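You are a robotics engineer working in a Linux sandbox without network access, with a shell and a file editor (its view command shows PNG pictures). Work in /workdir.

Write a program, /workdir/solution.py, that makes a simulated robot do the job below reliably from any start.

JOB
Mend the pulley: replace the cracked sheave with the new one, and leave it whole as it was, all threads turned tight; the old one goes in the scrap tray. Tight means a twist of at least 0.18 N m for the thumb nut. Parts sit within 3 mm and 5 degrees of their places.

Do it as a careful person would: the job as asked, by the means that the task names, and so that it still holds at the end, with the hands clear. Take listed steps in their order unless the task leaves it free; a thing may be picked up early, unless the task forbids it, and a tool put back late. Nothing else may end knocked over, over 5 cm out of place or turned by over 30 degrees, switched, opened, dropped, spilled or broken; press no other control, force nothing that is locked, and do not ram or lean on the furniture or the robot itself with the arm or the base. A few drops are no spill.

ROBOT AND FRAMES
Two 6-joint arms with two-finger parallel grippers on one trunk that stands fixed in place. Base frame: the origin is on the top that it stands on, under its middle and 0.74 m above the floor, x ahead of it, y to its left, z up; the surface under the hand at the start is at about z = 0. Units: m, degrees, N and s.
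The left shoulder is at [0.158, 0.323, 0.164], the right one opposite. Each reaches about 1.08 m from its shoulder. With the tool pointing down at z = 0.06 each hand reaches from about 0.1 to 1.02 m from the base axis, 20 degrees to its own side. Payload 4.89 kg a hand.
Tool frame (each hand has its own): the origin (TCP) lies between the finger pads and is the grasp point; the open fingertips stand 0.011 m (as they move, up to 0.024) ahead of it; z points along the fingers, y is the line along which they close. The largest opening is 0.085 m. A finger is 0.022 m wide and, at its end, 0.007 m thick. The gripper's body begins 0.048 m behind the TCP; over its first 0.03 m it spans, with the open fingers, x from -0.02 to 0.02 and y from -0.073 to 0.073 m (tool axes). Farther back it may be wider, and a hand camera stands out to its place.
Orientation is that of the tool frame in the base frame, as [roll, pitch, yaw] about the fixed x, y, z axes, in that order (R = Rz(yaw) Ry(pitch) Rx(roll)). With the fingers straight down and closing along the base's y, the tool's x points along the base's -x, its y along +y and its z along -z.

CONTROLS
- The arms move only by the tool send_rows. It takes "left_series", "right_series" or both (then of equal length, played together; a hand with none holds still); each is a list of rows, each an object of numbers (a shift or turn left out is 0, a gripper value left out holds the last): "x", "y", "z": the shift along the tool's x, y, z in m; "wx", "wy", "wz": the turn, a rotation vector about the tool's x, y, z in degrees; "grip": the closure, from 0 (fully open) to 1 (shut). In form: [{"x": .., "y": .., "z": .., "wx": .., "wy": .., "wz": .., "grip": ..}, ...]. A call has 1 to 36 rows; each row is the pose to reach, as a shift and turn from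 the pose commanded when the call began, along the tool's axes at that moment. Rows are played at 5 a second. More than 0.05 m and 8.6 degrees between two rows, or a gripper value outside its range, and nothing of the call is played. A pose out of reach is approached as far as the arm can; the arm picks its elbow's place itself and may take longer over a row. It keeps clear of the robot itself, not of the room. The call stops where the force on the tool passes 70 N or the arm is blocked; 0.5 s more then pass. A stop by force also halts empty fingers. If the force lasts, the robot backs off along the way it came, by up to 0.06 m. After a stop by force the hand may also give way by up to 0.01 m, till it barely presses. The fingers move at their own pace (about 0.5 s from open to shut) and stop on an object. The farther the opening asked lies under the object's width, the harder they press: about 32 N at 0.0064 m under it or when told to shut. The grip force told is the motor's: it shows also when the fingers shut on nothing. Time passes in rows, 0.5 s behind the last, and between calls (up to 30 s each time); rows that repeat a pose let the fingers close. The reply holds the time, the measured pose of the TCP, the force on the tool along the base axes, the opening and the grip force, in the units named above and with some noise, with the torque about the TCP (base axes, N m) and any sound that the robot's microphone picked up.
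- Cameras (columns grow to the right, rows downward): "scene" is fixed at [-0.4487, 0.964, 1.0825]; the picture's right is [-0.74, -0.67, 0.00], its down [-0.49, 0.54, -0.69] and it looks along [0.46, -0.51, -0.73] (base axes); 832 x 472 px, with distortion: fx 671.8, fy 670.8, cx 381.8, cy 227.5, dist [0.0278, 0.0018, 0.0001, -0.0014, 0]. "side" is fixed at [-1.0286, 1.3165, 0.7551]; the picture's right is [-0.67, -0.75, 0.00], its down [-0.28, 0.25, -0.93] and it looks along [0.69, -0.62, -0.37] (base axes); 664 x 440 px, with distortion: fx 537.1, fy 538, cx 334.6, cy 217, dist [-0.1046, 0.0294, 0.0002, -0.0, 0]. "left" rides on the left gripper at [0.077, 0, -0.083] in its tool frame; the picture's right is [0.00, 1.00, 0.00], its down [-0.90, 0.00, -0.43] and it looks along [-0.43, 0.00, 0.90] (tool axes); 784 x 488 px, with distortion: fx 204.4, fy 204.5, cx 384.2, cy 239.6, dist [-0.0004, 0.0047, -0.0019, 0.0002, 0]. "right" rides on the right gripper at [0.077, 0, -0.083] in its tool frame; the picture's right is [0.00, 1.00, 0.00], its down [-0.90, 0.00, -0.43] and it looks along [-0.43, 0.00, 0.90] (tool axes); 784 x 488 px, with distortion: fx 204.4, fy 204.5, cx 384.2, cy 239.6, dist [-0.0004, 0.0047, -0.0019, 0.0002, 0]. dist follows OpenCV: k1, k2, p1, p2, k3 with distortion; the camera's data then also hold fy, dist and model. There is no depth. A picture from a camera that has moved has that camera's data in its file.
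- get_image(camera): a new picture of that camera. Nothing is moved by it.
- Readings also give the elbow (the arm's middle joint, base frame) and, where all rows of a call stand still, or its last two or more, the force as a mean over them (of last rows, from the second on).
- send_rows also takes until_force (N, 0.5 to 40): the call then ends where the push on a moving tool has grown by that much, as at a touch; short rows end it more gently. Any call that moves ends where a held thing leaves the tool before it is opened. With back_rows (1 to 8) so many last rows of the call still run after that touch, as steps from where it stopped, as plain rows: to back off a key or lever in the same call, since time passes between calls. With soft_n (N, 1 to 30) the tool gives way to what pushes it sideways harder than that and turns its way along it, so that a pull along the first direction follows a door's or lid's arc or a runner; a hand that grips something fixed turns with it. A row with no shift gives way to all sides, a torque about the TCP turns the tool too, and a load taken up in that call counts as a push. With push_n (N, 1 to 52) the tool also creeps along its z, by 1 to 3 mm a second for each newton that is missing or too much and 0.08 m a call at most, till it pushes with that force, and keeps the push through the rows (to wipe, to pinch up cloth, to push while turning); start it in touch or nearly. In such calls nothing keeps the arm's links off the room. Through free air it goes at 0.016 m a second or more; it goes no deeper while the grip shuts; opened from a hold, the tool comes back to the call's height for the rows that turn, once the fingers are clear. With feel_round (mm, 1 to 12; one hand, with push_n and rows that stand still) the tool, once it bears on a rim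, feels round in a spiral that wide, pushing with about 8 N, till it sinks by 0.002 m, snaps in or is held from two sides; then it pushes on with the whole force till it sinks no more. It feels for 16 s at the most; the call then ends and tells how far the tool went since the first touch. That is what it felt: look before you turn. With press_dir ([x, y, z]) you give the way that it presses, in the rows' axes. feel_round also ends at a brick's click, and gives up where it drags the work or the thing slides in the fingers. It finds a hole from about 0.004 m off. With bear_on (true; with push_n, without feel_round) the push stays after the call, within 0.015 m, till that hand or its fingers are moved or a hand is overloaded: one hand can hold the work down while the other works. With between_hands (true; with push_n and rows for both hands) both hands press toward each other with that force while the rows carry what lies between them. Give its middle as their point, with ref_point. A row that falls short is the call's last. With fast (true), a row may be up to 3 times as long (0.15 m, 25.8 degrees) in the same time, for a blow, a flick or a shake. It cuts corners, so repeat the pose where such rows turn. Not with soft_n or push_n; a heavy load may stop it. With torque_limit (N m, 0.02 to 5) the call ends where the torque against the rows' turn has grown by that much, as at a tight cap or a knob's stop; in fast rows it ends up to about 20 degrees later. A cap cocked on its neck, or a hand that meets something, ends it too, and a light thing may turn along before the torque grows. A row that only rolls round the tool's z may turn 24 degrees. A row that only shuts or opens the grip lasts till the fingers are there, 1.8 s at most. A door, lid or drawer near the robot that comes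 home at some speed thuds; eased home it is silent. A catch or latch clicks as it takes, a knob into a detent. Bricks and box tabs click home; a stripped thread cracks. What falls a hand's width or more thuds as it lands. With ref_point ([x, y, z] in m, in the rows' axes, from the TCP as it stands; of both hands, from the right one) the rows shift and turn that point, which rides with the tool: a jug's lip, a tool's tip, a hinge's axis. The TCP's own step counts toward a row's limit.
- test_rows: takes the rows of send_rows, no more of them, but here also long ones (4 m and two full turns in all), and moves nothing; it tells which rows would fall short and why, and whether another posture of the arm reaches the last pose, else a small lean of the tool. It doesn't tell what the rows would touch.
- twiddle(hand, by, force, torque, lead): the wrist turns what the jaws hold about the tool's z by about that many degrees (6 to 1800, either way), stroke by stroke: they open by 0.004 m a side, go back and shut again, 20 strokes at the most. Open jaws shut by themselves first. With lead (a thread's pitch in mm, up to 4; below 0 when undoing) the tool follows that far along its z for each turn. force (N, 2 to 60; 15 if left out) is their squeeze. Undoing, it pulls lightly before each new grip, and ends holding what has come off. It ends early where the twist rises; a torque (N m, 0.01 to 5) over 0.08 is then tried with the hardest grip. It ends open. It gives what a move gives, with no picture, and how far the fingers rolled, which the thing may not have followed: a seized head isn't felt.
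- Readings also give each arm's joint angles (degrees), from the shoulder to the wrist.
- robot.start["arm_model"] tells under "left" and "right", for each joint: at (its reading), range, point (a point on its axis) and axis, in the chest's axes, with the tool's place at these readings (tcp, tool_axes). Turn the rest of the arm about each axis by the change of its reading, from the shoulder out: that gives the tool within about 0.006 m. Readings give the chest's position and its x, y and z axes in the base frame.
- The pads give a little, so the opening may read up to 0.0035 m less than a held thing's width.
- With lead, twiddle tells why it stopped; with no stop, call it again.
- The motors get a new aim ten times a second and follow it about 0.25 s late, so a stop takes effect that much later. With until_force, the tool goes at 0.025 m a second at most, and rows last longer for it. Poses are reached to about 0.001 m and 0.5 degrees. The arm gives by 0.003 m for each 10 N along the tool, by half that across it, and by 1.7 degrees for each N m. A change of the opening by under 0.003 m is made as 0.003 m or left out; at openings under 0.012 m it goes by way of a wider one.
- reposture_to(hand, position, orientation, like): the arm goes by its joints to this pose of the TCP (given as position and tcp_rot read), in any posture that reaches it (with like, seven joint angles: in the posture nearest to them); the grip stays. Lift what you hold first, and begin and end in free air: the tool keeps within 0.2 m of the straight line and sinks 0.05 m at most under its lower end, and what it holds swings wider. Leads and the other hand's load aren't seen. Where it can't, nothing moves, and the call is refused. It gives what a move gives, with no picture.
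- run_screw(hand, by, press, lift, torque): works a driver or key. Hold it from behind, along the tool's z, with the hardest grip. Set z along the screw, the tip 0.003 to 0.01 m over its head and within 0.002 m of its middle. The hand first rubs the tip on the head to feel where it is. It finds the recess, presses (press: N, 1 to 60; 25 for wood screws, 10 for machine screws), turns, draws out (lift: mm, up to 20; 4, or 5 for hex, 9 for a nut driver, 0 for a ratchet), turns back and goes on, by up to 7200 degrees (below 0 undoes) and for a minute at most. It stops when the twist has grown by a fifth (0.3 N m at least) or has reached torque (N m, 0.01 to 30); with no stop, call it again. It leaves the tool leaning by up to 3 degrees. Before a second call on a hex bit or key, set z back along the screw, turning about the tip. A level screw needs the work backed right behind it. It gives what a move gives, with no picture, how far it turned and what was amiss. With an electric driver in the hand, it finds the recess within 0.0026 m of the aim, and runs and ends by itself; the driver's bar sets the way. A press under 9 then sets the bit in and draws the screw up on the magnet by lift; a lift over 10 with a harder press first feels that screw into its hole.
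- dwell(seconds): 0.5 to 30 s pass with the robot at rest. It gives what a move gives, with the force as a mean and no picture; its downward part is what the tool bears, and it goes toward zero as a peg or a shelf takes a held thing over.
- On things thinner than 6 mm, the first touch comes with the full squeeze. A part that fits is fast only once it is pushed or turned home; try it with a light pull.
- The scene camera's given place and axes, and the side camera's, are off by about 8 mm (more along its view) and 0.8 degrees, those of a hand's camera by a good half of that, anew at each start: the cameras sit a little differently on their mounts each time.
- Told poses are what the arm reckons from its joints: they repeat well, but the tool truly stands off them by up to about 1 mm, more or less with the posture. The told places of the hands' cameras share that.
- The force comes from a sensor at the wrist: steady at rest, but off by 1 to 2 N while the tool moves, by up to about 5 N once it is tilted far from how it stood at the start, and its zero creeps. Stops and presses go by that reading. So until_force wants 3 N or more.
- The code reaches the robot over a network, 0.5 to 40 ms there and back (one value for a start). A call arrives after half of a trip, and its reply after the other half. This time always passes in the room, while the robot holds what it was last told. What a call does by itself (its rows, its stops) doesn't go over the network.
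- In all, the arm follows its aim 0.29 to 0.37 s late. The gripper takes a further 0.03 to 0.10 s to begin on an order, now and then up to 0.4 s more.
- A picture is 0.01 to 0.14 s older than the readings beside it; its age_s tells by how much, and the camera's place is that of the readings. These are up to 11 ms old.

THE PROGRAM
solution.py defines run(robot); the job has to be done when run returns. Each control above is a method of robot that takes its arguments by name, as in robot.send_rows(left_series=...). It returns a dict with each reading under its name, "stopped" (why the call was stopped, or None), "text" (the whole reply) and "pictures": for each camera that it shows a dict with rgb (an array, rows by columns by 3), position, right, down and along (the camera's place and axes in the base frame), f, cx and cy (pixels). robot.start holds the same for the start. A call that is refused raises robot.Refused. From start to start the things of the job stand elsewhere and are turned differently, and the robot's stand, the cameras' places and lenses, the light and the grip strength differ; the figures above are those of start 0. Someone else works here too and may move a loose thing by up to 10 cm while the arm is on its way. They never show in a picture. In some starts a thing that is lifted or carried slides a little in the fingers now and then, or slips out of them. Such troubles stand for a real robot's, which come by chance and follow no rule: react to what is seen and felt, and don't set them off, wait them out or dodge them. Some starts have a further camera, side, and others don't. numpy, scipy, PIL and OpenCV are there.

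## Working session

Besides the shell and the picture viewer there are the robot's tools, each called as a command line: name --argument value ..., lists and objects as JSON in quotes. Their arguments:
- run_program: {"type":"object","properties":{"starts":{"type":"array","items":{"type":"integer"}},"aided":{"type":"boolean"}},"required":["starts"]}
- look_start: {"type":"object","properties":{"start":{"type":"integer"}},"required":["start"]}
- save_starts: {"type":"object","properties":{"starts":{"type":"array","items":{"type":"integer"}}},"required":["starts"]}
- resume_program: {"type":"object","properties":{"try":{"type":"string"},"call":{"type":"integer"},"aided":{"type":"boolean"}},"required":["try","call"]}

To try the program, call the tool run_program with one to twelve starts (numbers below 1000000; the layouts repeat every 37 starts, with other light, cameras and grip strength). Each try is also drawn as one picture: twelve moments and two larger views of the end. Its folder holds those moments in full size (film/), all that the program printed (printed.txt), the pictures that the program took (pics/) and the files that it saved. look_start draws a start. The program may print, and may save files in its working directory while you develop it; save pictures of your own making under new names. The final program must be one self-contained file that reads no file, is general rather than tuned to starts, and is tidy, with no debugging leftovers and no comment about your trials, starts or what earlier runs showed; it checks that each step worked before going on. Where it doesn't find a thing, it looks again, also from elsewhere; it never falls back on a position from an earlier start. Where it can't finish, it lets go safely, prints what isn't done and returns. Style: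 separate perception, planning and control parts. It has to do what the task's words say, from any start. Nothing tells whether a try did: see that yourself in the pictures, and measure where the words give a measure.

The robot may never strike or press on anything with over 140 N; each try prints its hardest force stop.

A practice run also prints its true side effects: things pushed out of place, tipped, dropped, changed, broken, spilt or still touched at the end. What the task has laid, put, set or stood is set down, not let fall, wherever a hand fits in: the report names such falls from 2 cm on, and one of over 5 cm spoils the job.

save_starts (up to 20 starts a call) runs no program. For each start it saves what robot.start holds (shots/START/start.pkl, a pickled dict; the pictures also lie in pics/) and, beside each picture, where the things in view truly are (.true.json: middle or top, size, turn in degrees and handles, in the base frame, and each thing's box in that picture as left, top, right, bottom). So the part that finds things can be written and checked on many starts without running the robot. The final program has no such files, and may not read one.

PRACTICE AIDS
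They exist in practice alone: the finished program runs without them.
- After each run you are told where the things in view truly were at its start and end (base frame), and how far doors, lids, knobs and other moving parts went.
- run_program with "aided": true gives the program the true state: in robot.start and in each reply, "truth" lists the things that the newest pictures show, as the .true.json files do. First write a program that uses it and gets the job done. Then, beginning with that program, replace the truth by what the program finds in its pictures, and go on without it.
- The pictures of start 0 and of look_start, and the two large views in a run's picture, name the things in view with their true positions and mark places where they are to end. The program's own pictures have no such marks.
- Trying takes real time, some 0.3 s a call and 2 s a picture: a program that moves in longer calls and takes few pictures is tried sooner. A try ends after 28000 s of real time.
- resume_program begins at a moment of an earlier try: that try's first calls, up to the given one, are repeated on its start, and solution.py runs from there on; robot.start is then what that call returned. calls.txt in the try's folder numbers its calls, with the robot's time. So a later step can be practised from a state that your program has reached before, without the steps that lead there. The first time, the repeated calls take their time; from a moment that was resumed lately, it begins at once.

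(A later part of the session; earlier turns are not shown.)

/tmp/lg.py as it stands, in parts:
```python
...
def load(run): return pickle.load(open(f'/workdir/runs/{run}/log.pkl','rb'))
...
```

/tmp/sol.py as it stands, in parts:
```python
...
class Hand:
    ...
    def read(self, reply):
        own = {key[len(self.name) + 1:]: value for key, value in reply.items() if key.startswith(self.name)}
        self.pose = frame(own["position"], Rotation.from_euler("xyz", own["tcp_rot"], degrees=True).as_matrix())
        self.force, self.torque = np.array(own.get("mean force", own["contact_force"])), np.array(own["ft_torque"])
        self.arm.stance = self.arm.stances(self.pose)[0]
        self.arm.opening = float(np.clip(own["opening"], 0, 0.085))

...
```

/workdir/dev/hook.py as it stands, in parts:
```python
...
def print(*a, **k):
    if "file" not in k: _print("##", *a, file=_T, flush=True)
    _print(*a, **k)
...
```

```bash
cd /workdir && cat src/d_control.py && cat /tmp/tr.sh && cat dev/hook.py && grep -n "Mishap" runs/018_start1/trace.txt runs/018_start16/trace.txt | head
```

```text
# ======================================================================================
# Control
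# ======================================================================================

class Mishap(Trouble):
    """Something went wrong that another look and another try may put right."""


class NoWay(Mishap):
    """No free way was found; nothing has moved."""


def ladder(*stretches):
    """Depths that go down by stretches, each given as its length and its longest step."""
    depths = [0.0]
    for length, step in stretches:
        if length > 0:
            depths += list(depths[-1] + np.linspace(0, length, int(np.ceil(length / step)) + 1)[1:])
    return depths[1:]


class Hand:
    """Moves one arm, and keeps its model up to date with the readings."""

    def __init__(self, robot, name):
        self.robot, self.name, self.arm = robot, name, Arm(name, robot.start)
        self.mount = Body("camera", CAMERA_MOUNT, (0.004, 0.004, 0.004, 0.5, 0.5, 0.5))
        self.calibrated = False
        self.read(robot.start)
        self.aim, self.came_from = self.pose, None

    def read(self, reply):
        own = {key[len(self.name) + 1:]: value for key, value in reply.items() if key.startswith(self.name)}
        self.pose = frame(own["position"], Rotation.from_euler("xyz", own["tcp_rot"], degrees=True).as_matrix())
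        self.force, self.torque = np.array(own.get("mean force", own["contact_force"])), np.array(own["ft_torque"])
        self.arm.stance = self.arm.stances(self.pose)[0]
        self.arm.opening = float(np.clip(own["opening"], 0, 0.085))

    def look(self):
        picture = self.robot.get_image(camera=self.name)["pictures"][self.name]
        return View(picture, self.pose, self.mount, self.arm.opening)

    def send(self, rows, opening=None, **options):
        """Play rows of shift and turn in degrees; True if the call was stopped."""
        series = [dict(zip(("x", "y", "z", "wx", "wy", "wz"), map(float, row))) for row in rows]
        if opening is not None:
            series[0]["grip"] = float(np.clip(1 - opening / 0.085, 0, 1))
        try:
            reply = self.robot.send_rows(**{f"{self.name}_series": series}, **options)
        except self.robot.Refused as refusal:
            raise Mishap(f"a move of the {self.name} hand was refused: {refusal}") from refusal
        self.read(reply)
        # The commanded pose isn't told; it is reckoned, and drawn toward the measured one.
        lag = inverse(self.pose) @ self.aim @ twist(np.append(rows[-1][:3], np.radians(rows[-1][3:])))
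        short = any("out of reach" in key for key in reply)
        kept = 0.0 if short or reply["stopped"] else 0.65
        self.aim = self.pose @ twist(kept * np.append(lag[:3, 3], Rotation.from_matrix(lag[:3, :3]).as_rotvec()))
        if self.arm.load is not None and not self.spans(self.arm.load):
            raise Mishap(f"the {self.arm.load.name} slipped from the fingers")
        if short:
            self.arm.caution = min(self.arm.caution + 0.007, 0.021)
            raise Mishap(f"the {self.name} hand fell short")
        return bool(reply["stopped"])

    def play(self, poses, opening=None, **options):
        """Go through these poses in one call; True if it was stopped."""
        changes = [inverse(self.aim) @ pose for pose in poses]
        rows = [np.append(c[:3, 3], Rotation.from_matrix(c[:3, :3]).as_rotvec(degrees=True)) for c in changes]
        return self.send(rows, opening, **options)

    def go(self, stance, opening=None, pace=0.04, **options):
        """Go straight to a stance through free air."""
        self.came_from = self.arm.stances(self.aim)[0]
        poses = self.arm.solve(self.arm.steps(self.came_from, stance, pace, 7.5)).tool
        for batch in np.array_split(poses, len(poses) // 22 + 1):
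            if self.play(batch, opening, **options) or np.linalg.norm(self.pose[:3, 3] - batch[-1][:3, 3]) > 0.008:
                raise Mishap(f"the {self.name} hand was stopped on its way")
        self.came_from = None

    def retreat(self):
        """Go back some of the way, if the last one wasn't gone to its end."""
        if self.came_from is not None:
            here = self.arm.stance
            self.go(here + min(1.0, 0.06 / (effort(here, self.came_from) + 1e-6)) * (self.came_from - here))

    def slide(self, pose, pace=0.02, **options):
        self.go(self.arm.stances(pose)[0], None, pace, **options)

    def rise(self, by, pace=0.015):
        if by > 0:
            self.slide(shifted(self.aim, by * UP), pace)

    def lower(self, depths, force):
        """Go down through these depths till something is touched; True if so."""
        return self.play([shifted(self.aim, -depth * UP) for depth in depths], until_force=force)

    def wait(self):
        """Stand still, for a steady reading of the force."""
        self.send(np.zeros((3, 6)))

    def spans(self, part):
        return -0.0045 < self.arm.opening - part.width < 0.003

    def shut_on(self, part):
        """Shut the fingers; True if they stop at the part's width."""
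        self.send(np.zeros((1, 6)), 0.0)
        return self.spans(part)

    def open_to(self, opening):
        self.arm.load = self.arm.grip = None
        self.send(np.zeros((1, 6)), opening)

    def roll_to(self, roll, pitch=0.0, step=23.5, **options):
        """Roll the last joint to an angle; gives the clockwise turn made.

        On a thread the hand follows its pitch and bears down, so that the work doesn't turn along.
        """
        before = self.arm.stance[5]
        degrees = self.arm.side * (roll - before)
        shares = np.linspace(0, 1, int(abs(degrees) / step) + 2)
        rows = np.outer(shares, (0, 0, pitch * degrees / 360, 0, 0, degrees))
        self.send(np.vstack([rows + (0, 0, 0.0018, 0, 0, 0), rows[-1]]) if pitch else rows[1:], **options)
        return self.arm.side * (self.arm.stance[5] - before)

    def is_anchored(self):
        """Whether what the fingers hold resists a light pull upward."""
        self.wait()
        before = self.force[2]
        self.play([shifted(self.aim, 0.002 * UP)] * 4)
        anchored = self.force[2] - before < -1.8
        if anchored:
            self.play([shifted(self.aim, -0.002 * UP)])
        return anchored

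    def swing(self, centre, degrees):
        """Turn the tool about the upright through a point."""
        angles = np.linspace(0, degrees, int(abs(degrees) / 6) + 2)[1:]
        if self.play([swung(self.aim, centre, angle) for angle in (*angles, degrees)]):
            raise Mishap(f"the {self.name} hand was stopped in its turn")

    def twist_about(self, centre):
        """The torque on the tool about the upright through a point."""
        return self.torque[2] + np.cross(self.pose[:3, 3] - centre, self.force)[2]
#!/bin/bash
# tr.sh run from to
awk -v a=$2 -v b=$3 '{ if ($1 ~ /^[0-9]+$/) n=$1; if (n>=a && n<=b) print }' /workdir/runs/$1/trace.txt | sed -E 's/STOP stopped in row ([0-9]+) \([a-z ]+\): the force on the tool changed.*/STOP\1f/; s/<(put_together|take_apart|_run_code|_run_module_as_main)//g; s/, /,/g' | cut -c1-${4:-150}


# ---- dev tracing (not in the final file) ----
import pickle, sys, traceback, inspect, time
_T = open("trace.txt", "w"); _LOG = []; _TRUTH = [[]]; _N = [0]
np.set_printoptions(precision=4, suppress=True, linewidth=220)
def _tr(*a): print(*a, file=_T, flush=True)
def _where():
    names = [f.function for f in inspect.stack(0) if f.function not in ("_where", "_call", "call", "send", "play", "retry", "_w", "run", "_run", "<module>", "advance", "bring", "<genexpr>")]
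    return "<".join(names[:4])
class _Robot:
    def __init__(s, r): s.r, s.start, s.Refused = r, r.start, r.Refused; _LOG.append(("start", r.start))
    def __getattr__(s, name):
        def call(**k):
            rep = getattr(s.r, name)(**k); _N[0] += 1
            keep = dict(rep)
            if rep.get("pictures"):
                keep["pictures"] = {c: {**p, "rgb": cv2.imencode(".png", np.asarray(p["rgb"]))[1]} for c, p in rep["pictures"].items()}
            _LOG.append((name, keep))
            if "truth" in rep and name == "get_image":
                t = rep["truth"]; _TRUTH[0] = t["things"] if isinstance(t, dict) else t
            if name == "send_rows":
                h = "left" if "left_series" in k else "right"
                snd = [l for l in rep["text"].split("\n") if "sound" in l or "hear" in l or "short" in l]
                _tr(_N[0], h[0], _where(), len(k[h + "_series"]), "t%.0f" % rep["time_s"], rep[h + "_position"], "q7", rep[h + "_joint angles"][6], "F", rep.get(h + "_mean force", rep[h + "_contact_force"]), "Tz", rep[h + "_ft_torque"][2], "op", rep[h + "_opening"], "STOP " + rep["stopped"][:90] if rep["stopped"] else "", snd or "")
            else: _tr(_N[0], "PIC", k.get("camera"), _where())
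            return rep
        return call
_TN = {"shell": "pulley shell", "cheek": "outer cheek", "nut": "thumb nut"}
def _err(b):
    p = b.pose @ frame((0.0205, 0, 0)) if b.shape == "shell" else b.pose
    c = [t for t in _TRUTH[0] if t["name"] == _TN.get(b.shape, b.shape)]
    s = "%s %.2f/%d" % (b.shape[:5], b.support, b.seen)
    if not c: return s
    t = min(c, key=lambda t: np.linalg.norm(np.array(t["centre"]) - p[:3, 3]))
    e = (p[:3, 3] - (t["centre"][0], t["centre"][1], t["foot_top_z"][0] if b.shape != "shell" else t["centre"][2] - .0345)) * 1000
    return s + " e(%.1f %.1f %.1f" % tuple(e) + (" %.1f" % wrap(yaw_of(p) - t["yaw"] - 180) if b.shape in PLATES else "") + (" tilt%d" % t["tilt"] if t["tilt"] else "") + ")"
def _wrap(name):
    f = getattr(Perception, name)
    def _w(self, *a, **k):
        r = f(self, *a, **k)
        if name in ("pulley", "part"): _tr("   ", name, r and [np.round([*b.pose[:3, 3], yaw_of(b.pose)], 4) for b in r[0].values()][0], r and "; ".join(_err(b) for b in r[0].values()))
        elif name == "in_hand": _tr("    in_hand", _err(r), np.round(r.offset * [1e3, 1e3, 1e3, 57.3, 57.3, 57.3], 1))
        elif name == "calibrate": _tr("    calibrate", r, np.round(a[0][0][0].mount.offset * [1e3, 1e3, 1e3, 57.3, 57.3, 57.3], 2))
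        elif name == "sightings": _tr("    sightings", a[1].name, [tuple(round(float(x), 3) for x in s) for s in r[:3]])
        elif name == "room": _tr("    room", r, *[np.round([*p[:2, 3], yaw_of(p)], 3) for p in (self.bench.mat, self.bench.leaflet) if p is not None])
        elif name == "tray": _tr("    tray", r, r and np.round([*self.bench.tray[:2, 3], yaw_of(self.bench.tray)], 3))
        return r
    setattr(Perception, name, _w)
for _n in ("pulley", "part", "in_hand", "calibrate", "sightings", "room", "tray"): _wrap(_n)
_print, _run = print, run
def print(*a, **k):
    if "file" not in k: _print("##", *a, file=_T, flush=True)
    _print(*a, **k)
def run(robot):
    try: _run(_Robot(robot))
    except Exception: _print(traceback.format_exc()[-900:]); _tr(traceback.format_exc())
    finally: pickle.dump(_LOG, open("log.pkl", "wb"))
runs/018_start1/trace.txt:383:## Mishap: the second thumb nut hasn't taken the thread.
runs/018_start16/trace.txt:308:## Mishap: the first thumb nut hasn't taken the thread.
runs/018_start16/trace.txt:409:## Mishap: the second thumb nut didn't go over the pins.
runs/018_start16/trace.txt:441:## Mishap: the second thumb nut didn't go over the pins.
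runs/018_start16/trace.txt:473:## Mishap: the second thumb nut didn't go over the pins.
runs/018_start16/trace.txt:505:## Mishap: the second thumb nut didn't go over the pins.
runs/018_start16/trace.txt:537:## Mishap: the second thumb nut didn't go over the pins.
runs/018_start16/trace.txt:569:## Mishap: the second thumb nut didn't go over the pins.
```

```bash
cd /workdir && cat src/a_base.py
```

```text
"""Mend the pulley: change its cracked sheave for the new one and scrap the old one.

The file has five parts: geometry and the model of the things, perception, planning,
control, and the job itself. Units are metres, degrees, newtons and newton metres.
"""
import heapq
import itertools
from collections import namedtuple
from contextlib import suppress
from functools import partial

import cv2
import numpy as np
from scipy.spatial.transform import Rotation


# ======================================================================================
# Geometry and the model of the things
# ======================================================================================

UP = np.array([0.0, 0.0, 1.0])


class Trouble(Exception):
    """A step that can't be done; the text says which."""


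def frame(position=(0, 0, 0), rotation=None):
    pose = np.eye(4)
    pose[:3, 3] = position
    if rotation is not None:
        pose[:3, :3] = rotation
    return pose


def turn(axis, degrees):
    return Rotation.from_euler(axis, degrees, degrees=True).as_matrix()


def flat(x, y, z, yaw=0.0):
    """The pose of a thing that lies level."""
    return frame((x, y, z), turn("z", yaw))


def twist(six):
    """The pose given by a shift and a rotation vector in radians."""
    return frame(six[:3], Rotation.from_rotvec(six[3:]).as_matrix())


def inverse(pose):
    return frame(-pose[:3, :3].T @ pose[:3, 3], pose[:3, :3].T)


def carry(pose, points):
    return np.asarray(points) @ pose[:3, :3].T + pose[:3, 3]


def shifted(pose, by):
    """The pose moved along the base axes."""
    return frame(pose[:3, 3] + by, pose[:3, :3])


def at_height(pose, z):
    return shifted(pose, (z - pose[2, 3]) * UP)


def swung(pose, centre, degrees):
    """The pose turned about the upright through a point."""
    return flat(*centre[:2], 0, degrees) @ frame((-centre[0], -centre[1], 0)) @ pose


def yaw_of(pose):
    return np.degrees(np.arctan2(pose[1, 0], pose[0, 0]))


def wrap(degrees, period=360.0):
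    return (degrees + period / 2) % period - period / 2


def apart(a, b):
    """The level distance between two poses."""
    return float(np.hypot(*(a[:2, 3] - b[:2, 3])))


def angle_between(a, b):
    return np.degrees(Rotation.from_matrix(a[:3, :3].T @ b[:3, :3]).magnitude())


def pointing_down(yaw, tilt=0.0):
    """Tool axes with the camera on the side away from yaw; tilt leans the tips toward yaw."""
    return turn("z", yaw) @ np.diag([-1.0, 1.0, -1.0]) @ turn("y", -tilt)


# An upright prism whose outline lies `radius` from a stretch of the x axis, x -/+ half.
# Each mark is a circle on its top: (x, radius, stuff inside).
Solid = namedtuple("Solid", "stuff x half radius bottom top marks", defaults=((),))

MAT_TOP, MAT_HALF = 0.003, (0.11, 0.18)
WALL_AHEAD, EDGE_RIGHT = 0.43, 0.61  # from the middle of the mat, at the least
WALL_BEYOND = 0.08  # from the table's right edge to the wall
TRAY_TOP, TRAY_FLOOR, TRAY_HALF = 0.030, 0.004, (0.065, 0.055)
LEAFLET_HALF, LEAFLET_TOP, LEAFLET_LEAN, LEAFLET_DEPTH = 0.21, 0.265, 0.165, 0.195
PLATE_HALF, PLATE_RADIUS, PLATE_TOP, SPACER_TOP = 0.036, 0.028, 0.009, 0.024
SHEAVE_RADIUS, SHEAVE_TOP = 0.026, 0.014
NUT_RADIUS, NUT_TOP, NUT_PITCH = 0.013, 0.013, 0.001
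THREAD = 0.0057  # a nut that is only laid on its stud stands this high over its seat
STUDS, STUD_TOP, AXLE_TOP, EYE_X = (-0.046, 0.046), 0.069, 0.057, 0.085


def plate(marks=()):
    return Solid("wood", 0, PLATE_HALF, PLATE_RADIUS, 0, PLATE_TOP, marks)


def spacers(bored):
    return [Solid("wood", x, 0, 0.012, PLATE_TOP, SPACER_TOP, ((x, 0.0036, "hole"),) * bored) for x in STUDS]


def pin(x, radius, bottom, top):
    """A steel pin; lower down it mirrors the wood and gives no edge."""
    return [Solid("mirror", x, 0, radius, bottom, top - 0.011), Solid("steel", x, 0, radius, top - 0.011, top)]


def sheave(stuff):
    return [Solid(stuff, 0, 0, SHEAVE_RADIUS - 0.0002, 0, SHEAVE_TOP, ((0, 0.0099, "brass"), (0, 0.006, "hole")))]


AXLE_HOLE = (0, 0.0055, "hole")
SHAPES = {
    "shell": [plate(), *spacers(False), *pin(0, 0.0039, PLATE_TOP, AXLE_TOP),
              *(solid for x in STUDS for solid in pin(x, 0.0027, SPACER_TOP, STUD_TOP - 0.0007))],
    "middle plate": [plate((AXLE_HOLE,)), *spacers(True)],
    "cheek": [plate((AXLE_HOLE, *((x, 0.0036, "hole") for x in STUDS)))],
    "sheave": sheave("white"),
    "cracked sheave": sheave("olive"),
    "nut": [Solid("brass", 0, 0, NUT_RADIUS - 0.0004, 0, NUT_TOP, ((0, 0.0032, "hole"),))],
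}
PLATES = ("shell", "middle plate", "cheek")


class Part:
    """A part of the pulley. `place` is "pulley", "loose", "hand" or "tray"."""

    def __init__(self, name, shape, x, z, place="pulley"):
        self.name, self.shape, self.place = name, shape, place
        self.seat = flat(x, 0, z)
        self.raised = 0.0
        self.pose = None

    @property
    def is_plate(self):
        return self.shape in PLATES

    @property
    def width(self):
        return 2 * (PLATE_RADIUS if self.is_plate else NUT_RADIUS if self.shape == "nut" else SHEAVE_RADIUS)

    @property
    def height(self):
        return max(solid.top for solid in SHAPES[self.shape])

    def discs(self):
        """The outline as discs in the part's own frame: x, y, z, radius."""
        xs = np.linspace(-PLATE_HALF, PLATE_HALF, 5) if self.is_plate else [0.0]
        return np.array([(x, 0, 0, self.width / 2) for x in xs])


class Bench:
    """What is known of the things on the table."""

    def __init__(self):
        self.mat = self.leaflet = self.walls = self.tray = self.pulley = None
        self.layers = [Part("lower sheave", "cracked sheave", 0, PLATE_TOP),
                       Part("middle plate", "middle plate", 0, SPACER_TOP),
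                       Part("upper sheave", "sheave", 0, SPACER_TOP + PLATE_TOP),
                       Part("outer cheek", "cheek", 0, 2 * SPACER_TOP)]
        self.nuts = [Part(f"{name} thumb nut", "nut", x, 2 * SPACER_TOP + PLATE_TOP)
                     for name, x in zip(("first", "second"), STUDS)]
        self.spare = Part("new sheave", "sheave", 0, PLATE_TOP, "loose")
        self.parts = [*self.layers, self.spare, *self.nuts]

    def at(self, *places):
        return [part for part in self.parts if part.place in places and (part.pose is not None or part.place == "pulley")]

    def plate_levels(self):
        """The heights of the undersides of the plates now in the pulley, over its foot."""
        return sorted([0.0] + [part.seat[2, 3] for part in self.at("pulley") if part.is_plate])

    def mat_margin(self, points):
        """How far inside the mat's edge each point lies; below zero it is outside."""
        local = carry(inverse(self.mat), points)
        return np.min(np.subtract(MAT_HALF, np.abs(local[..., :2])), -1)

    def ground(self, point):
        return MAT_TOP if self.mat is None or self.mat_margin(np.append(point[:2], 0)) > 0 else 0.0

    def posts(self, without=()):
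        """The loose things as upright cylinders: x, y, radius, top. Without the tray, its rim stays."""
        posts = [np.zeros((0, 4))]

        def add(pose, points, radius, top):
            posts.append([(*carry(pose, (x, y, 0))[:2], radius, pose[2, 3] + top) for x, y in points])

        if self.pulley is not None and "pulley" not in without:
            top = STUD_TOP + 0.001 + max(nut.raised for nut in self.nuts)
            add(self.pulley, [(x, 0) for x in np.linspace(-PLATE_HALF, PLATE_HALF, 5)], PLATE_RADIUS + 0.001, top)
            add(self.pulley, [(-EYE_X, 0), (EYE_X, 0)], 0.021, PLATE_TOP)
        if self.tray is not None and "tray" not in without:
            cover = [(x, y) for x in np.linspace(-0.05, 0.05, 4) for y in np.linspace(-0.04, 0.04, 4)]
            add(self.tray, cover, 0.021, TRAY_TOP)
        elif self.tray is not None:
            rim = [np.multiply(TRAY_HALF, point) for t in np.linspace(-1, 1, 12) for point in ((t, -1), (t, 1), (-1, t), (1, t))]
            add(self.tray, rim, 0.005, TRAY_TOP)
        for part in self.at("loose"):
            if part not in without:
                add(part.pose, part.discs()[:, :2], part.width / 2, part.height)
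        return np.vstack(posts)


class Body:
    """A rigid thing. Its pose is `rest` in its parent's frame, moved by `offset`.

    `play` tells how far each of the six numbers of the offset may be expected to go.
    """

    def __init__(self, shape, rest, play, parent=None):
        self.shape, self.solids = shape, SHAPES.get(shape, [])
        self.rest, self.parent = rest, parent
        self.play = np.array(play, float) * [1, 1, 1, *[np.pi / 180] * 3]
        self.offset = np.zeros(6)
        self.support = 0.0
        self.seen = 0

    @property
    def pose(self):
        own = self.rest @ twist(self.offset)
        return own if self.parent is None else self.parent.pose @ own

    def chain(self):
        return [self] + ([] if self.parent is None else self.parent.chain())
```

```bash
cd /workdir && sed -n 345,400p runs/018_start1/trace.txt | sed -E 's/STOP stopped in row ([0-9]+) \([a-z ]+\): the force on the tool changed.*/STOP\1f/; s/<(put_together|take_apart|_run_code|_run_module_as_main)//g; s/, /,/g' | cut -c1-170; echo; sed -n 268,325p runs/018_start16/trace.txt | sed -E 's/STOP stopped in row ([0-9]+) \([a-z ]+\): the force on the tool changed.*/STOP\1f/; s/<(put_together|take_apart|_run_code|_run_module_as_main)//g; s/, /,/g' | cut -c1-170
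```

```text
292 r go<slide<fit_in 2 t516 [0.1529,0.1252,0.101] q7 -10.0 F [-0.6,0.1,-0.5] Tz 0.0 op 0.0259  
293 r lower<push_down<fit_in 8 t518 [0.1534,0.1254,0.0926] q7 -10.2 F [0.3,-1.0,5.4] Tz 0.04 op 0.0259  
294 r open_to<fit_in 1 t519 [0.1535,0.1254,0.0925] q7 -10.3 F [-0.56,0.15,0.31] Tz 0.01 op 0.0435  
295 r go<slide<rise<fit_in 2 t520 [0.1532,0.1249,0.1181] q7 -10.2 F [-0.3,0.1,-0.4] Tz -0.01 op 0.0435  
296 r go<travel<hover<reach_for 1 t521 [0.1535,0.1248,0.1179] q7 -10.7 F [-0.8,0.1,-0.1] Tz 0.0 op 0.0435  
297 PIC right look<see_part<reach_for<run_down
    pulley [ 0.1443  0.0806  0.0028 77.9633] shell 0.00/0 e(-0.4 0.7 0.3 -0.0); middl 0.00/0 e(0.3 0.6 -0.2 -0.0); sheav 0.00/0 e(-0.7 0.6 23.8); cheek 0.95/213 e(-0.7 0.
298 r go<slide<come_down<run_down 1 t522 [0.1539,0.1258,0.118] q7 -11.4 F [-1.1,-0.3,-0.3] Tz -0.01 op 0.0435  
299 r lower<come_down<run_down 7 t524 [0.1538,0.1259,0.092] q7 -11.4 F [-1.0,-0.5,0.2] Tz 0.01 op 0.0435  
300 r roll_to<run_down 7 t526 [0.1536,0.1255,0.0918] q7 -160.6 F [-1.3,-0.2,-0.3] Tz 0.02 op 0.0435  
301 r shut_on<grasp<run_down 1 t527 [0.1533,0.1252,0.0917] q7 -160.7 F [-1.09,0.1,0.35] Tz -0.01 op 0.0259  
302 r roll_to<run_down 16 t531 [0.1536,0.1257,0.0908] q7 160.2 F [-0.3,-0.1,-0.1] Tz 0.02 op 0.0259  
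303 r open_to<run_down 1 t532 [0.1536,0.1257,0.0908] q7 160.2 F [-0.5,-0.11,-0.04] Tz 0.01 op 0.0365  
304 r roll_to<run_down 14 t535 [0.1537,0.126,0.0907] q7 -160.3 F [-1.2,-0.1,0.0] Tz 0.0 op 0.0365  
305 r shut_on<grasp<run_down 1 t536 [0.1538,0.1261,0.0909] q7 -159.8 F [-0.72,-0.27,0.46] Tz 0.0 op 0.0253  
306 r roll_to<run_down 16 t540 [0.1538,0.1256,0.0899] q7 159.8 F [-0.2,0.3,0.2] Tz 0.02 op 0.0253  
307 r open_to<run_down 1 t541 [0.1538,0.1256,0.0899] q7 159.8 F [-0.47,-0.3,-0.16] Tz 0.0 op 0.036  
308 r roll_to<run_down 14 t544 [0.1539,0.126,0.0899] q7 -160.0 F [-0.6,0.1,-0.4] Tz -0.01 op 0.036  
309 r shut_on<grasp<run_down 1 t546 [0.1538,0.126,0.09] q7 -160.0 F [-0.68,-0.12,-0.03] Tz 0.01 op 0.0256  
310 r roll_to<run_down 16 t549 [0.1537,0.1258,0.0892] q7 159.9 F [0.2,2.0,0.2] Tz 0.01 op 0.0256  
311 r open_to<run_down 1 t550 [0.1537,0.1257,0.0893] q7 159.9 F [-0.55,0.24,0.49] Tz -0.02 op 0.0365  
312 r roll_to<run_down 14 t554 [0.1539,0.1256,0.089] q7 -160.1 F [-0.9,-0.1,-0.4] Tz 0.01 op 0.0365  
313 r shut_on<grasp<run_down 1 t555 [0.1538,0.1258,0.0891] q7 -160.1 F [-1.21,0.64,0.11] Tz 0.0 op 0.0259  
314 r roll_to<run_down 16 t558 [0.1537,0.1259,0.0882] q7 160.3 F [-1.4,0.4,0.1] Tz 0.02 op 0.0259  
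315 r open_to<run_down 1 t559 [0.1537,0.1259,0.0881] q7 160.3 F [-1.01,0.14,-0.41] Tz 0.0 op 0.0365  
316 r roll_to<run_down 14 t563 [0.1537,0.1259,0.0879] q7 -160.2 F [-0.9,0.0,0.2] Tz 0.0 op 0.0365  
317 r shut_on<grasp<run_down 1 t564 [0.1539,0.1259,0.0881] q7 -159.9 F [-0.27,-0.46,0.25] Tz -0.02 op 0.0253  
318 r roll_to<run_down 16 t568 [0.1538,0.1259,0.087] q7 159.8 F [0.1,2.2,-0.7] Tz -0.01 op 0.0253  
319 r open_to<run_down 1 t568 [0.1537,0.1258,0.087] q7 159.8 F [-0.83,0.18,-0.53] Tz 0.0 op 0.036  
320 r roll_to<run_down 14 t572 [0.1537,0.1258,0.0867] q7 -159.9 F [-0.8,-0.3,-0.5] Tz 0.0 op 0.036  
321 r shut_on<grasp<run_down 1 t573 [0.1537,0.1259,0.0867] q7 -159.9 F [-0.43,0.09,-0.33] Tz 0.01 op 0.0256  
322 r roll_to<run_down 10 t576 [0.1534,0.1255,0.0864] q7 11.7 F [-0.7,0.1,-0.2] Tz 0.01 op 0.0256  
323 r open_to<run_down 1 t576 [0.1534,0.1255,0.0864] q7 11.7 F [-0.75,-0.14,-0.56] Tz 0.0 op 0.0365  
324 r roll_to<run_down 8 t579 [0.1534,0.1257,0.0862] q7 -160.1 F [-0.7,0.0,-0.3] Tz 0.01 op 0.0365  
325 r shut_on<grasp<run_down 1 t580 [0.1535,0.1257,0.0863] q7 -160.1 F [-0.54,-0.05,0.07] Tz 0.02 op 0.0259  
326 r roll_to<run_down 34 t587 [0.1539,0.1255,0.0857] q7 120.0 F [-0.3,0.1,0.5] Tz 0.0 op 0.0259  
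327 r wait<is_anchored<run_down 3 t588 [0.1539,0.1255,0.0857] q7 120.0 F [-0.74,0.01,0.38] Tz -0.02 op 0.0259  
328 r is_anchored<run_down 4 t590 [0.1538,0.1255,0.0862] q7 120.0 F [-0.67,-0.47,-1.29] Tz -0.01 op 0.0259  
## Mishap: the second thumb nut hasn't taken the thread.
329 r open_to<back_off 1 t591 [0.154,0.1259,0.0883] q7 120.0 F [-0.84,-0.47,-1.24] Tz -0.01 op 0.0384  
330 r come_up<back_off 1 t591 [0.1538,0.1255,0.0979] q7 120.0 F [-0.6,-0.1,-0.3] Tz -0.01 op 0.0384  
331 r come_up<back_off 1 t592 [0.1539,0.1256,0.1076] q7 120.0 F [-0.3,0.2,-0.2] Tz -0.02 op 0.0384  
332 r come_up<back_off 1 t593 [0.1539,0.1254,0.1175] q7 120.0 F [-0.6,-0.1,-0.9] Tz -0.03 op 0.0384  
333 r go<travel<hover<reach_for 7 t595 [0.1537,0.1253,0.1194] q7 168.5 F [-0.8,-0.1,-0.7] Tz 0.0 op 0.0445  
334 PIC right look<see_part<reach_for<run_down
    pulley [ 0.144   0.0833  0.0032 78.655 ] shell 0.31/29 e(-0.0 2.4 0.6 -0.3); middl 1.00/7 e(-0.2 2.2 0.2 0.7); sheav 0.00/0 e(-0.0 2.5 24.2); cheek 0.96/74 e(-0.5 1.5
335 r go<slide<come_down<run_down 1 t596 [0.153,0.1292,0.1194] q7 168.1 F [-0.5,-0.1,0.0] Tz 0.0 op 0.0445  
336 r lower<come_down<run_down 8 t598 [0.1531,0.1291,0.0914] q7 168.1 F [-0.8,-0.1,-0.4] Tz -0.01 op 0.0445  
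337 r roll_to<run_down 14 t602 [0.153,0.1293,0.0904] q7 -160.3 F [-0.8,-0.1,-0.3] Tz 0.0 op 0.0445  
338 r shut_on<grasp<run_down 1 t602 [0.1532,0.1294,0.0904] q7 -160.3 F [-0.07,0.27,0.06] Tz 0.03 op 0.0256  
339 r roll_to<run_down 16 t606 [0.1527,0.129,0.0898] q7 160.1 F [-1.5,-2.4,0.7] Tz 0.05 op 0.0256  
340 r open_to<run_down 1 t607 [0.1528,0.129,0.0897] q7 160.1 F [-0.92,-0.54,0.02] Tz -0.01 op 0.0355  
341 r roll_to<run_down 14 t611 [0.1526,0.129,0.0894] q7 -159.9 F [-0.8,-0.1,-0.2] Tz -0.01 op 0.0355  
342 r shut_on<grasp<run_down 1 t612 [0.1528,0.1288,0.0894] q7 -159.9 F [-0.14,-1.33,0.07] Tz -0.02 op 0.0259  
343 r roll_to<run_down 16 t615 [0.1535,0.1295,0.089] q7 159.9 F [-0.7,0.6,-0.2] Tz 0.04 op 0.0253  
344 r open_to<run_down 1 t616 [0.1535,0.1294,0.0889] q7 159.9 F [-0.61,-0.02,-0.29] Tz 0.0 op 0.0365  

    pulley [ 0.3172  0.1246  0.0031 57.916 ] shell 0.79/52 e(1.1 -0.1 0.6 -1.1); middl 0.88/8 e(1.0 -0.4 0.1 -1.2); sheav 0.00/0 e(1.2 -0.4 24.1); cheek 0.82/40 e(0.7 -0.
224 r go<travel<hover<fit_in 1 t399 [0.292,0.0865,0.1189] q7 -6.0 F [0.8,1.3,-0.9] Tz 0.02 op 0.0264  
225 r go<slide<fit_in 2 t400 [0.2928,0.0858,0.1017] q7 -6.1 F [0.7,0.1,-0.7] Tz 0.02 op 0.0264  
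226 r lower<push_down<fit_in 8 t402 [0.2932,0.0853,0.092] q7 -6.2 F [-0.2,-3.5,4.4] Tz -0.01 op 0.026  
227 r open_to<fit_in 1 t403 [0.2933,0.0853,0.092] q7 -6.2 F [0.75,0.42,-0.28] Tz 0.01 op 0.0436  
228 r go<slide<rise<fit_in 2 t404 [0.2926,0.0862,0.1175] q7 -6.3 F [0.5,0.7,-1.0] Tz 0.01 op 0.0436  
229 r go<travel<hover<reach_for 1 t405 [0.2927,0.086,0.119] q7 -6.5 F [0.6,0.5,-1.0] Tz 0.02 op 0.0436  
230 PIC right look<see_part<reach_for<run_down
    pulley [ 0.3206  0.1215  0.0032 63.1493] shell 0.82/45 e(0.8 -0.2 0.8 0.1); middl 1.00/6 e(0.7 -0.5 0.2 -0.8); sheav 0.00/0 e(0.5 -0.6 24.2); cheek 1.00/116 e(0.7 -0.
231 r go<slide<come_down<run_down 1 t406 [0.2991,0.0806,0.1189] q7 -12.6 F [0.8,0.4,-0.3] Tz 0.03 op 0.0436  
232 r lower<come_down<run_down 7 t408 [0.2991,0.0808,0.0913] q7 -12.6 F [0.1,0.6,-0.4] Tz 0.04 op 0.0436  
233 r roll_to<run_down 7 t410 [0.299,0.0809,0.0911] q7 -160.2 F [0.4,1.3,-0.3] Tz 0.03 op 0.0436  
234 r shut_on<grasp<run_down 1 t411 [0.2988,0.0809,0.0913] q7 -160.1 F [-0.17,0.88,0.31] Tz 0.04 op 0.026  
235 r roll_to<run_down 16 t415 [0.299,0.0806,0.0901] q7 159.8 F [0.1,0.6,-0.4] Tz 0.05 op 0.026  
236 r open_to<run_down 1 t416 [0.299,0.0806,0.0901] q7 159.8 F [0.32,0.65,-0.78] Tz 0.03 op 0.0364  
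237 r roll_to<run_down 14 t420 [0.2989,0.0808,0.0899] q7 -160.1 F [0.1,0.8,-0.3] Tz 0.03 op 0.0364  
238 r shut_on<grasp<run_down 1 t421 [0.2988,0.0807,0.0901] q7 -160.1 F [0.11,0.3,0.08] Tz 0.04 op 0.0252  
239 r roll_to<run_down 16 t425 [0.2992,0.0807,0.0893] q7 160.0 F [0.4,0.4,0.1] Tz 0.06 op 0.0252  
240 r open_to<run_down 1 t426 [0.2992,0.0807,0.0893] q7 160.0 F [0.44,0.39,-0.4] Tz 0.02 op 0.036  
241 r roll_to<run_down 14 t429 [0.2992,0.0809,0.089] q7 -159.9 F [0.5,1.0,-0.5] Tz 0.02 op 0.036  
242 r shut_on<grasp<run_down 1 t430 [0.2991,0.0808,0.0892] q7 -159.9 F [-0.07,0.78,0.1] Tz 0.01 op 0.0256  
243 r roll_to<run_down 16 t434 [0.2992,0.0807,0.0882] q7 159.8 F [0.9,1.2,0.0] Tz 0.02 op 0.0256  
244 r open_to<run_down 1 t435 [0.2992,0.0807,0.0882] q7 159.8 F [0.77,1.06,-0.12] Tz 0.03 op 0.0364  
245 r roll_to<run_down 14 t438 [0.2995,0.0804,0.0887] q7 -159.9 F [-0.1,0.5,-0.6] Tz 0.01 op 0.0364  
246 r shut_on<grasp<run_down 1 t439 [0.2992,0.0804,0.089] q7 -159.9 F [-0.7,0.67,-0.41] Tz 0.03 op 0.026  
247 r roll_to<run_down 16 t443 [0.2992,0.0803,0.0878] q7 160.2 F [0.2,0.6,-0.4] Tz 0.05 op 0.026  
248 r open_to<run_down 1 t444 [0.2992,0.0804,0.0878] q7 160.2 F [0.19,0.58,-0.76] Tz 0.02 op 0.0364  
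249 r roll_to<run_down 14 t448 [0.2991,0.0806,0.0876] q7 -160.0 F [0.5,0.3,-0.5] Tz 0.01 op 0.0364  
250 r shut_on<grasp<run_down 1 t449 [0.299,0.0805,0.0877] q7 -160.1 F [0.09,-0.14,0.07] Tz 0.04 op 0.0252  
251 r roll_to<run_down 16 t452 [0.2987,0.0805,0.0867] q7 159.8 F [0.6,1.1,-0.3] Tz 0.04 op 0.0252  
252 r open_to<run_down 1 t454 [0.2987,0.0805,0.0867] q7 160.3 F [0.25,1.05,-0.17] Tz 0.02 op 0.036  
253 r roll_to<run_down 14 t457 [0.2995,0.0811,0.0863] q7 -160.6 F [0.7,1.2,-0.8] Tz 0.02 op 0.036  
254 r shut_on<grasp<run_down 1 t458 [0.2996,0.08,0.087] q7 -160.6 F [0.2,0.67,-0.55] Tz 0.04 op 0.0256  
255 r roll_to<run_down 10 t460 [0.2992,0.0797,0.0865] q7 12.3 F [-1.3,-0.7,-0.8] Tz 0.05 op 0.0256  
256 r open_to<run_down 1 t462 [0.2991,0.0807,0.0864] q7 12.4 F [0.23,0.71,-0.97] Tz 0.03 op 0.0364  
257 r roll_to<run_down 8 t464 [0.299,0.0808,0.0861] q7 -159.9 F [0.6,1.0,-0.9] Tz 0.02 op 0.0364  
258 r shut_on<grasp<run_down 1 t465 [0.2991,0.0807,0.0861] q7 -159.9 F [1.14,0.44,-0.64] Tz 0.02 op 0.026  
259 r roll_to<run_down 34 t479 [0.2991,0.0803,0.0851] q7 119.1 F [1.2,0.0,-0.5] Tz -0.01 op 0.026  
260 r wait<is_anchored<run_down 3 t480 [0.2991,0.0803,0.0851] q7 119.1 F [1.07,0.0,-0.54] Tz -0.01 op 0.026  
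261 r is_anchored<run_down 4 t481 [0.299,0.0803,0.0871] q7 119.0 F [0.8,0.93,-1.41] Tz 0.03 op 0.026  
## Mishap: the first thumb nut hasn't taken the thread.
262 r open_to<back_off 1 t483 [0.2991,0.0805,0.0874] q7 119.0 F [0.9,0.84,-0.56] Tz 0.02 op 0.0384  
263 r come_up<back_off 1 t484 [0.2991,0.0804,0.0971] q7 119.0 F [1.0,0.7,-0.3] Tz 0.01 op 0.0384  
264 r come_up<back_off 1 t485 [0.2988,0.0802,0.1078] q7 119.0 F [0.6,1.2,-1.1] Tz 0.03 op 0.0384  
265 r come_up<back_off 1 t486 [0.2997,0.0807,0.1176] q7 119.0 F [1.0,0.7,-1.2] Tz 0.0 op 0.0384  
266 r go<travel<hover<reach_for 7 t488 [0.2998,0.0805,0.1194] q7 167.6 F [1.0,0.3,-0.5] Tz 0.02 op 0.0444  
267 PIC right look<see_part<reach_for<run_down
    pulley [ 0.3212  0.1227  0.0032 63.784 ] shell 0.50/14 e(1.2 2.1 0.7 -0.2); middl 0.00/0 e(1.2 2.7 0.2 -0.2); sheav 0.00/0 e(1.2 2.7 24.2); cheek 0.89/228 e(0.2 0.1 0
268 r go<slide<come_down<run_down 1 t489 [0.3008,0.081,0.1193] q7 166.8 F [0.6,0.3,-1.0] Tz 0.02 op 0.0444  
269 r lower<come_down<run_down 8 t491 [0.301,0.0813,0.0904] q7 166.8 F [0.7,0.7,-0.4] Tz 0.04 op 0.0444  
270 r roll_to<run_down 14 t494 [0.3007,0.0814,0.0903] q7 -160.6 F [0.5,0.8,-0.8] Tz 0.02 op 0.0444  
271 r shut_on<grasp<run_down 1 t496 [0.3007,0.0813,0.0903] q7 -160.3 F [0.36,0.77,-0.89] Tz 0.02 op 0.0256  
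272 r roll_to<run_down 16 t500 [0.3015,0.0817,0.0896] q7 160.0 F [2.6,1.9,-0.1] Tz 0.11 op 0.0256  
273 r open_to<run_down 1 t501 [0.3014,0.0817,0.0895] q7 160.0 F [0.77,0.89,-0.3] Tz 0.01 op 0.0364  
274 r roll_to<run_down 14 t504 [0.3013,0.0819,0.0893] q7 -160.0 F [0.5,0.4,0.1] Tz 0.03 op 0.0364  
275 r shut_on<grasp<run_down 1 t505 [0.3015,0.082,0.0893] q7 -160.1 F [1.47,0.91,0.46] Tz 0.07 op 0.026  
276 r roll_to<run_down 16 t509 [0.3013,0.0811,0.0883] q7 160.0 F [-0.2,0.1,0.2] Tz 0.07 op 0.0252  
277 r open_to<run_down 1 t510 [0.3011,0.0819,0.0885] q7 160.1 F [0.28,0.59,-0.57] Tz 0.02 op 0.0364  
```

```bash
cd /workdir && cat /tmp/lg.py; cat > /tmp/pm.py <<'EOF'
import sys,re,pickle,numpy as np
for run in sys.argv[1:]:
    L=pickle.load(open(f'/workdir/runs/{run}/log.pkl','rb'))
    W={}
    for l in open(f'/workdir/runs/{run}/trace.txt'):
        m=re.match(r'(\d+) (\w+) (\S+)(?: (\S+))?',l)
        if m: W[int(m[1])]=m[4] if m[2]=='PIC' else m[3]
    last=None
    for i,(n,r) in enumerate(L):
        if n!='get_image' or 'truth' not in r: continue
        t=r['truth']; t=t['things'] if isinstance(t,dict) else t
        s=[x for x in t if x['name']=='pulley shell']
        if not s: continue
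        s=s[0]; y=np.radians(s['yaw']); c=np.array(s['centre'][:2])+0.0205*np.array([np.cos(y),np.sin(y)])
        if last is not None:
            d=np.linalg.norm(c-last[1]); dy=(s['yaw']-last[2]+180)%360-180
            if d>0.0025 or abs(dy)>2.5:
                acts=[]
                for k in range(last[0]+1,i):
                    a=W.get(k,'').split('<')[-1] 
                    a=[x for x in W.get(k,'').split('<') if x in('fit_in','unscrew','run_down','take','wind','slide_pulley','park','scrap','tighten_both','back_off')]
                    if a and (not acts or acts[-1]!=a[0]): acts.append(a[0])
                print(run,last[0],i,'%.1fmm %.1fdeg'%(d*1e3,dy),acts)
        last=(i,c,s['yaw'])
EOF
python3 /tmp/pm.py $(cd runs; ls -d 017_* 018_*)
```

```text
import pickle,sys,cv2,numpy as np
sys.path.insert(0,'/tmp')
from sol import *
np.set_printoptions(precision=4,suppress=True,linewidth=200)
def load(run): return pickle.load(open(f'/workdir/runs/{run}/log.pkl','rb'))
def pic(L,i):
    c,p=next(iter(L[i][1]['pictures'].items())); return c,{**p,'rgb':cv2.imdecode(p['rgb'],1)}
def view(L,i,mount=(0,)*6):
    c,p=pic(L,i); r=L[i][1]
    if c in('scene','side'): return View(p)
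    m=Body("camera", CAMERA_MOUNT, (0.004, 0.004, 0.004, 0.5, 0.5, 0.5)); m.offset=np.array(mount)/[1e3,1e3,1e3,57.3,57.3,57.3]
    j=i
    while c+'_position' not in L[j][1]: j-=1
    r=L[j][1]
    return View(p,frame(r[c+'_position'],Rotation.from_euler('xyz',r[c+'_tcp_rot'],degrees=True).as_matrix()),m,r[c+'_opening'])
def truth(L,i):
    t=L[i][1]['truth']; return t['things'] if isinstance(t,dict) else t
def save(img,name): cv2.imwrite(f'/tmp/v/{name}.png',np.uint8(np.clip(img,0,255))[...,::-1])
017_start1 25 35 15.0mm 0.0deg ['slide_pulley']
017_start15 21 31 2.0mm 30.0deg ['slide_pulley']
017_start15 230 237 3.1mm -3.0deg ['fit_in']
017_start15 409 419 5.3mm -25.0deg ['slide_pulley']
017_start17 249 256 3.6mm -4.0deg ['fit_in']
017_start2 210 217 3.3mm 3.0deg ['fit_in']
017_start2 266 274 9.0mm 6.0deg ['fit_in']
017_start2 276 312 2.4mm -3.0deg ['run_down']
017_start22 36 46 29.0mm 0.0deg ['slide_pulley']
017_start3 73 113 2.5mm -3.0deg ['take', 'unscrew', 'take', 'park']
017_start3 281 317 2.9mm -2.0deg ['run_down']
017_start36 281 288 2.7mm -1.0deg ['fit_in']
017_start5 240 247 5.3mm -5.0deg ['fit_in']
018_start0 267 274 7.4mm 4.0deg ['fit_in']
018_start0 274 311 2.5mm -3.0deg ['run_down']
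018_start1 24 34 15.0mm 0.0deg ['slide_pulley']
018_start1 242 278 8.6mm -10.0deg ['run_down']
018_start1 334 370 74.9mm -104.0deg ['run_down']
018_start1 446 456 25.6mm 7.0deg ['slide_pulley']
018_start13 186 216 3.0mm -1.0deg ['fit_in', 'back_off']
018_start13 216 246 2.9mm -3.0deg ['fit_in', 'back_off']
018_start13 246 277 2.7mm -2.0deg ['fit_in', 'back_off']
018_start13 277 306 2.7mm -2.0deg ['fit_in', 'back_off']
018_start13 306 334 4.1mm -4.0deg ['fit_in', 'back_off']
018_start16 223 230 4.2mm 4.0deg ['fit_in']
018_start16 267 304 72.5mm -109.0deg ['run_down']
018_start22 50 60 30.0mm 0.0deg ['slide_pulley']
018_start22 452 462 32.5mm -4.0deg ['slide_pulley']
018_start27 233 270 8.1mm -8.0deg ['run_down']
018_start27 289 325 2.4mm -3.0deg ['run_down']
018_start28 252 289 6.4mm -6.0deg ['run_down']
018_start28 308 345 5.4mm -7.0deg ['run_down']
018_start28 445 455 4.6mm 13.0deg ['slide_pulley']
018_start32 240 247 5.0mm 4.0deg ['fit_in']
018_start36 229 238 3.2mm -1.0deg ['fit_in']
018_start36 259 266 2.7mm -2.0deg ['fit_in']
```

```bash
cd /workdir && python3 - <<'EOF'
import re,glob
for kind in ('unscrew','run_down'):
    out=[]
    for f in sorted(glob.glob('runs/01[78]_*/trace.txt')):
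        ls=open(f).read().split('\n')
        for a,b in zip(ls,ls[1:]):
            if f'wait<is_anchored<{kind}' in a:
                g=lambda l:(float(re.search(r'F \[[^,]+, [^,]+, ([^\]]+)\]',l)[1]),float(re.search(r't\d+ \[[^,]+, [^,]+, ([^\]]+)\]',l)[1]))
                out.append('%.1f/%.1f'%(g(b)[0]-g(a)[0],1e3*(g(b)[1]-g(a)[1])))
    print(kind,' '.join(out))
EOF
```

```text
unscrew -0.8/2.0 -1.0/1.8 -0.9/1.8 -0.7/2.3 -0.8/2.1 -0.8/1.5 -0.7/2.1 -0.8/2.1 -0.2/1.7 -0.6/1.9 -0.7/1.9 -0.5/2.0 -0.6/1.8 -0.9/2.3 -0.6/1.8 -3.0/0.9 -0.8/2.4 -1.2/1.6 -0.5/2.2 0.0/1.8 -1.2/2.1 -0.7/1.8 -0.4/1.7 -0.6/2.5 -0.4/2.0 -0.9/2.0 -0.4/1.9 -0.7/2.0 -0.8/1.9 -0.7/2.6 -0.5/1.9 -0.8/2.7 -0.5/2.2 -0.9/1.9 -0.6/1.9 -0.3/1.7 -1.1/1.2 -0.6/2.3 -0.7/2.2 -1.0/1.8 -0.7/1.9 -1.2/1.6 -0.7/1.6 -0.2/1.9 -1.2/1.9
run_down -3.0/0.8 -3.8/0.9 -3.2/0.9 -3.9/0.9 -3.0/0.9 -3.6/1.0 -3.5/0.9 -3.7/0.7 -5.0/0.1 -3.6/0.8 -4.1/0.9 -4.3/1.0 -3.5/1.1 -3.5/0.9 -3.2/1.3 -3.4/0.6 -3.3/0.8 -3.3/1.2 -3.9/0.9 -1.7/0.5 -4.2/0.9 -0.9/2.0 -3.9/1.1 -2.9/0.9 -3.6/1.0 -3.2/0.7 -4.0/1.0 -3.0/1.0 -3.6/1.0 -3.7/1.0 -4.2/0.6 -3.1/0.6 -3.6/0.9 -3.6/0.9 -3.8/1.0
```

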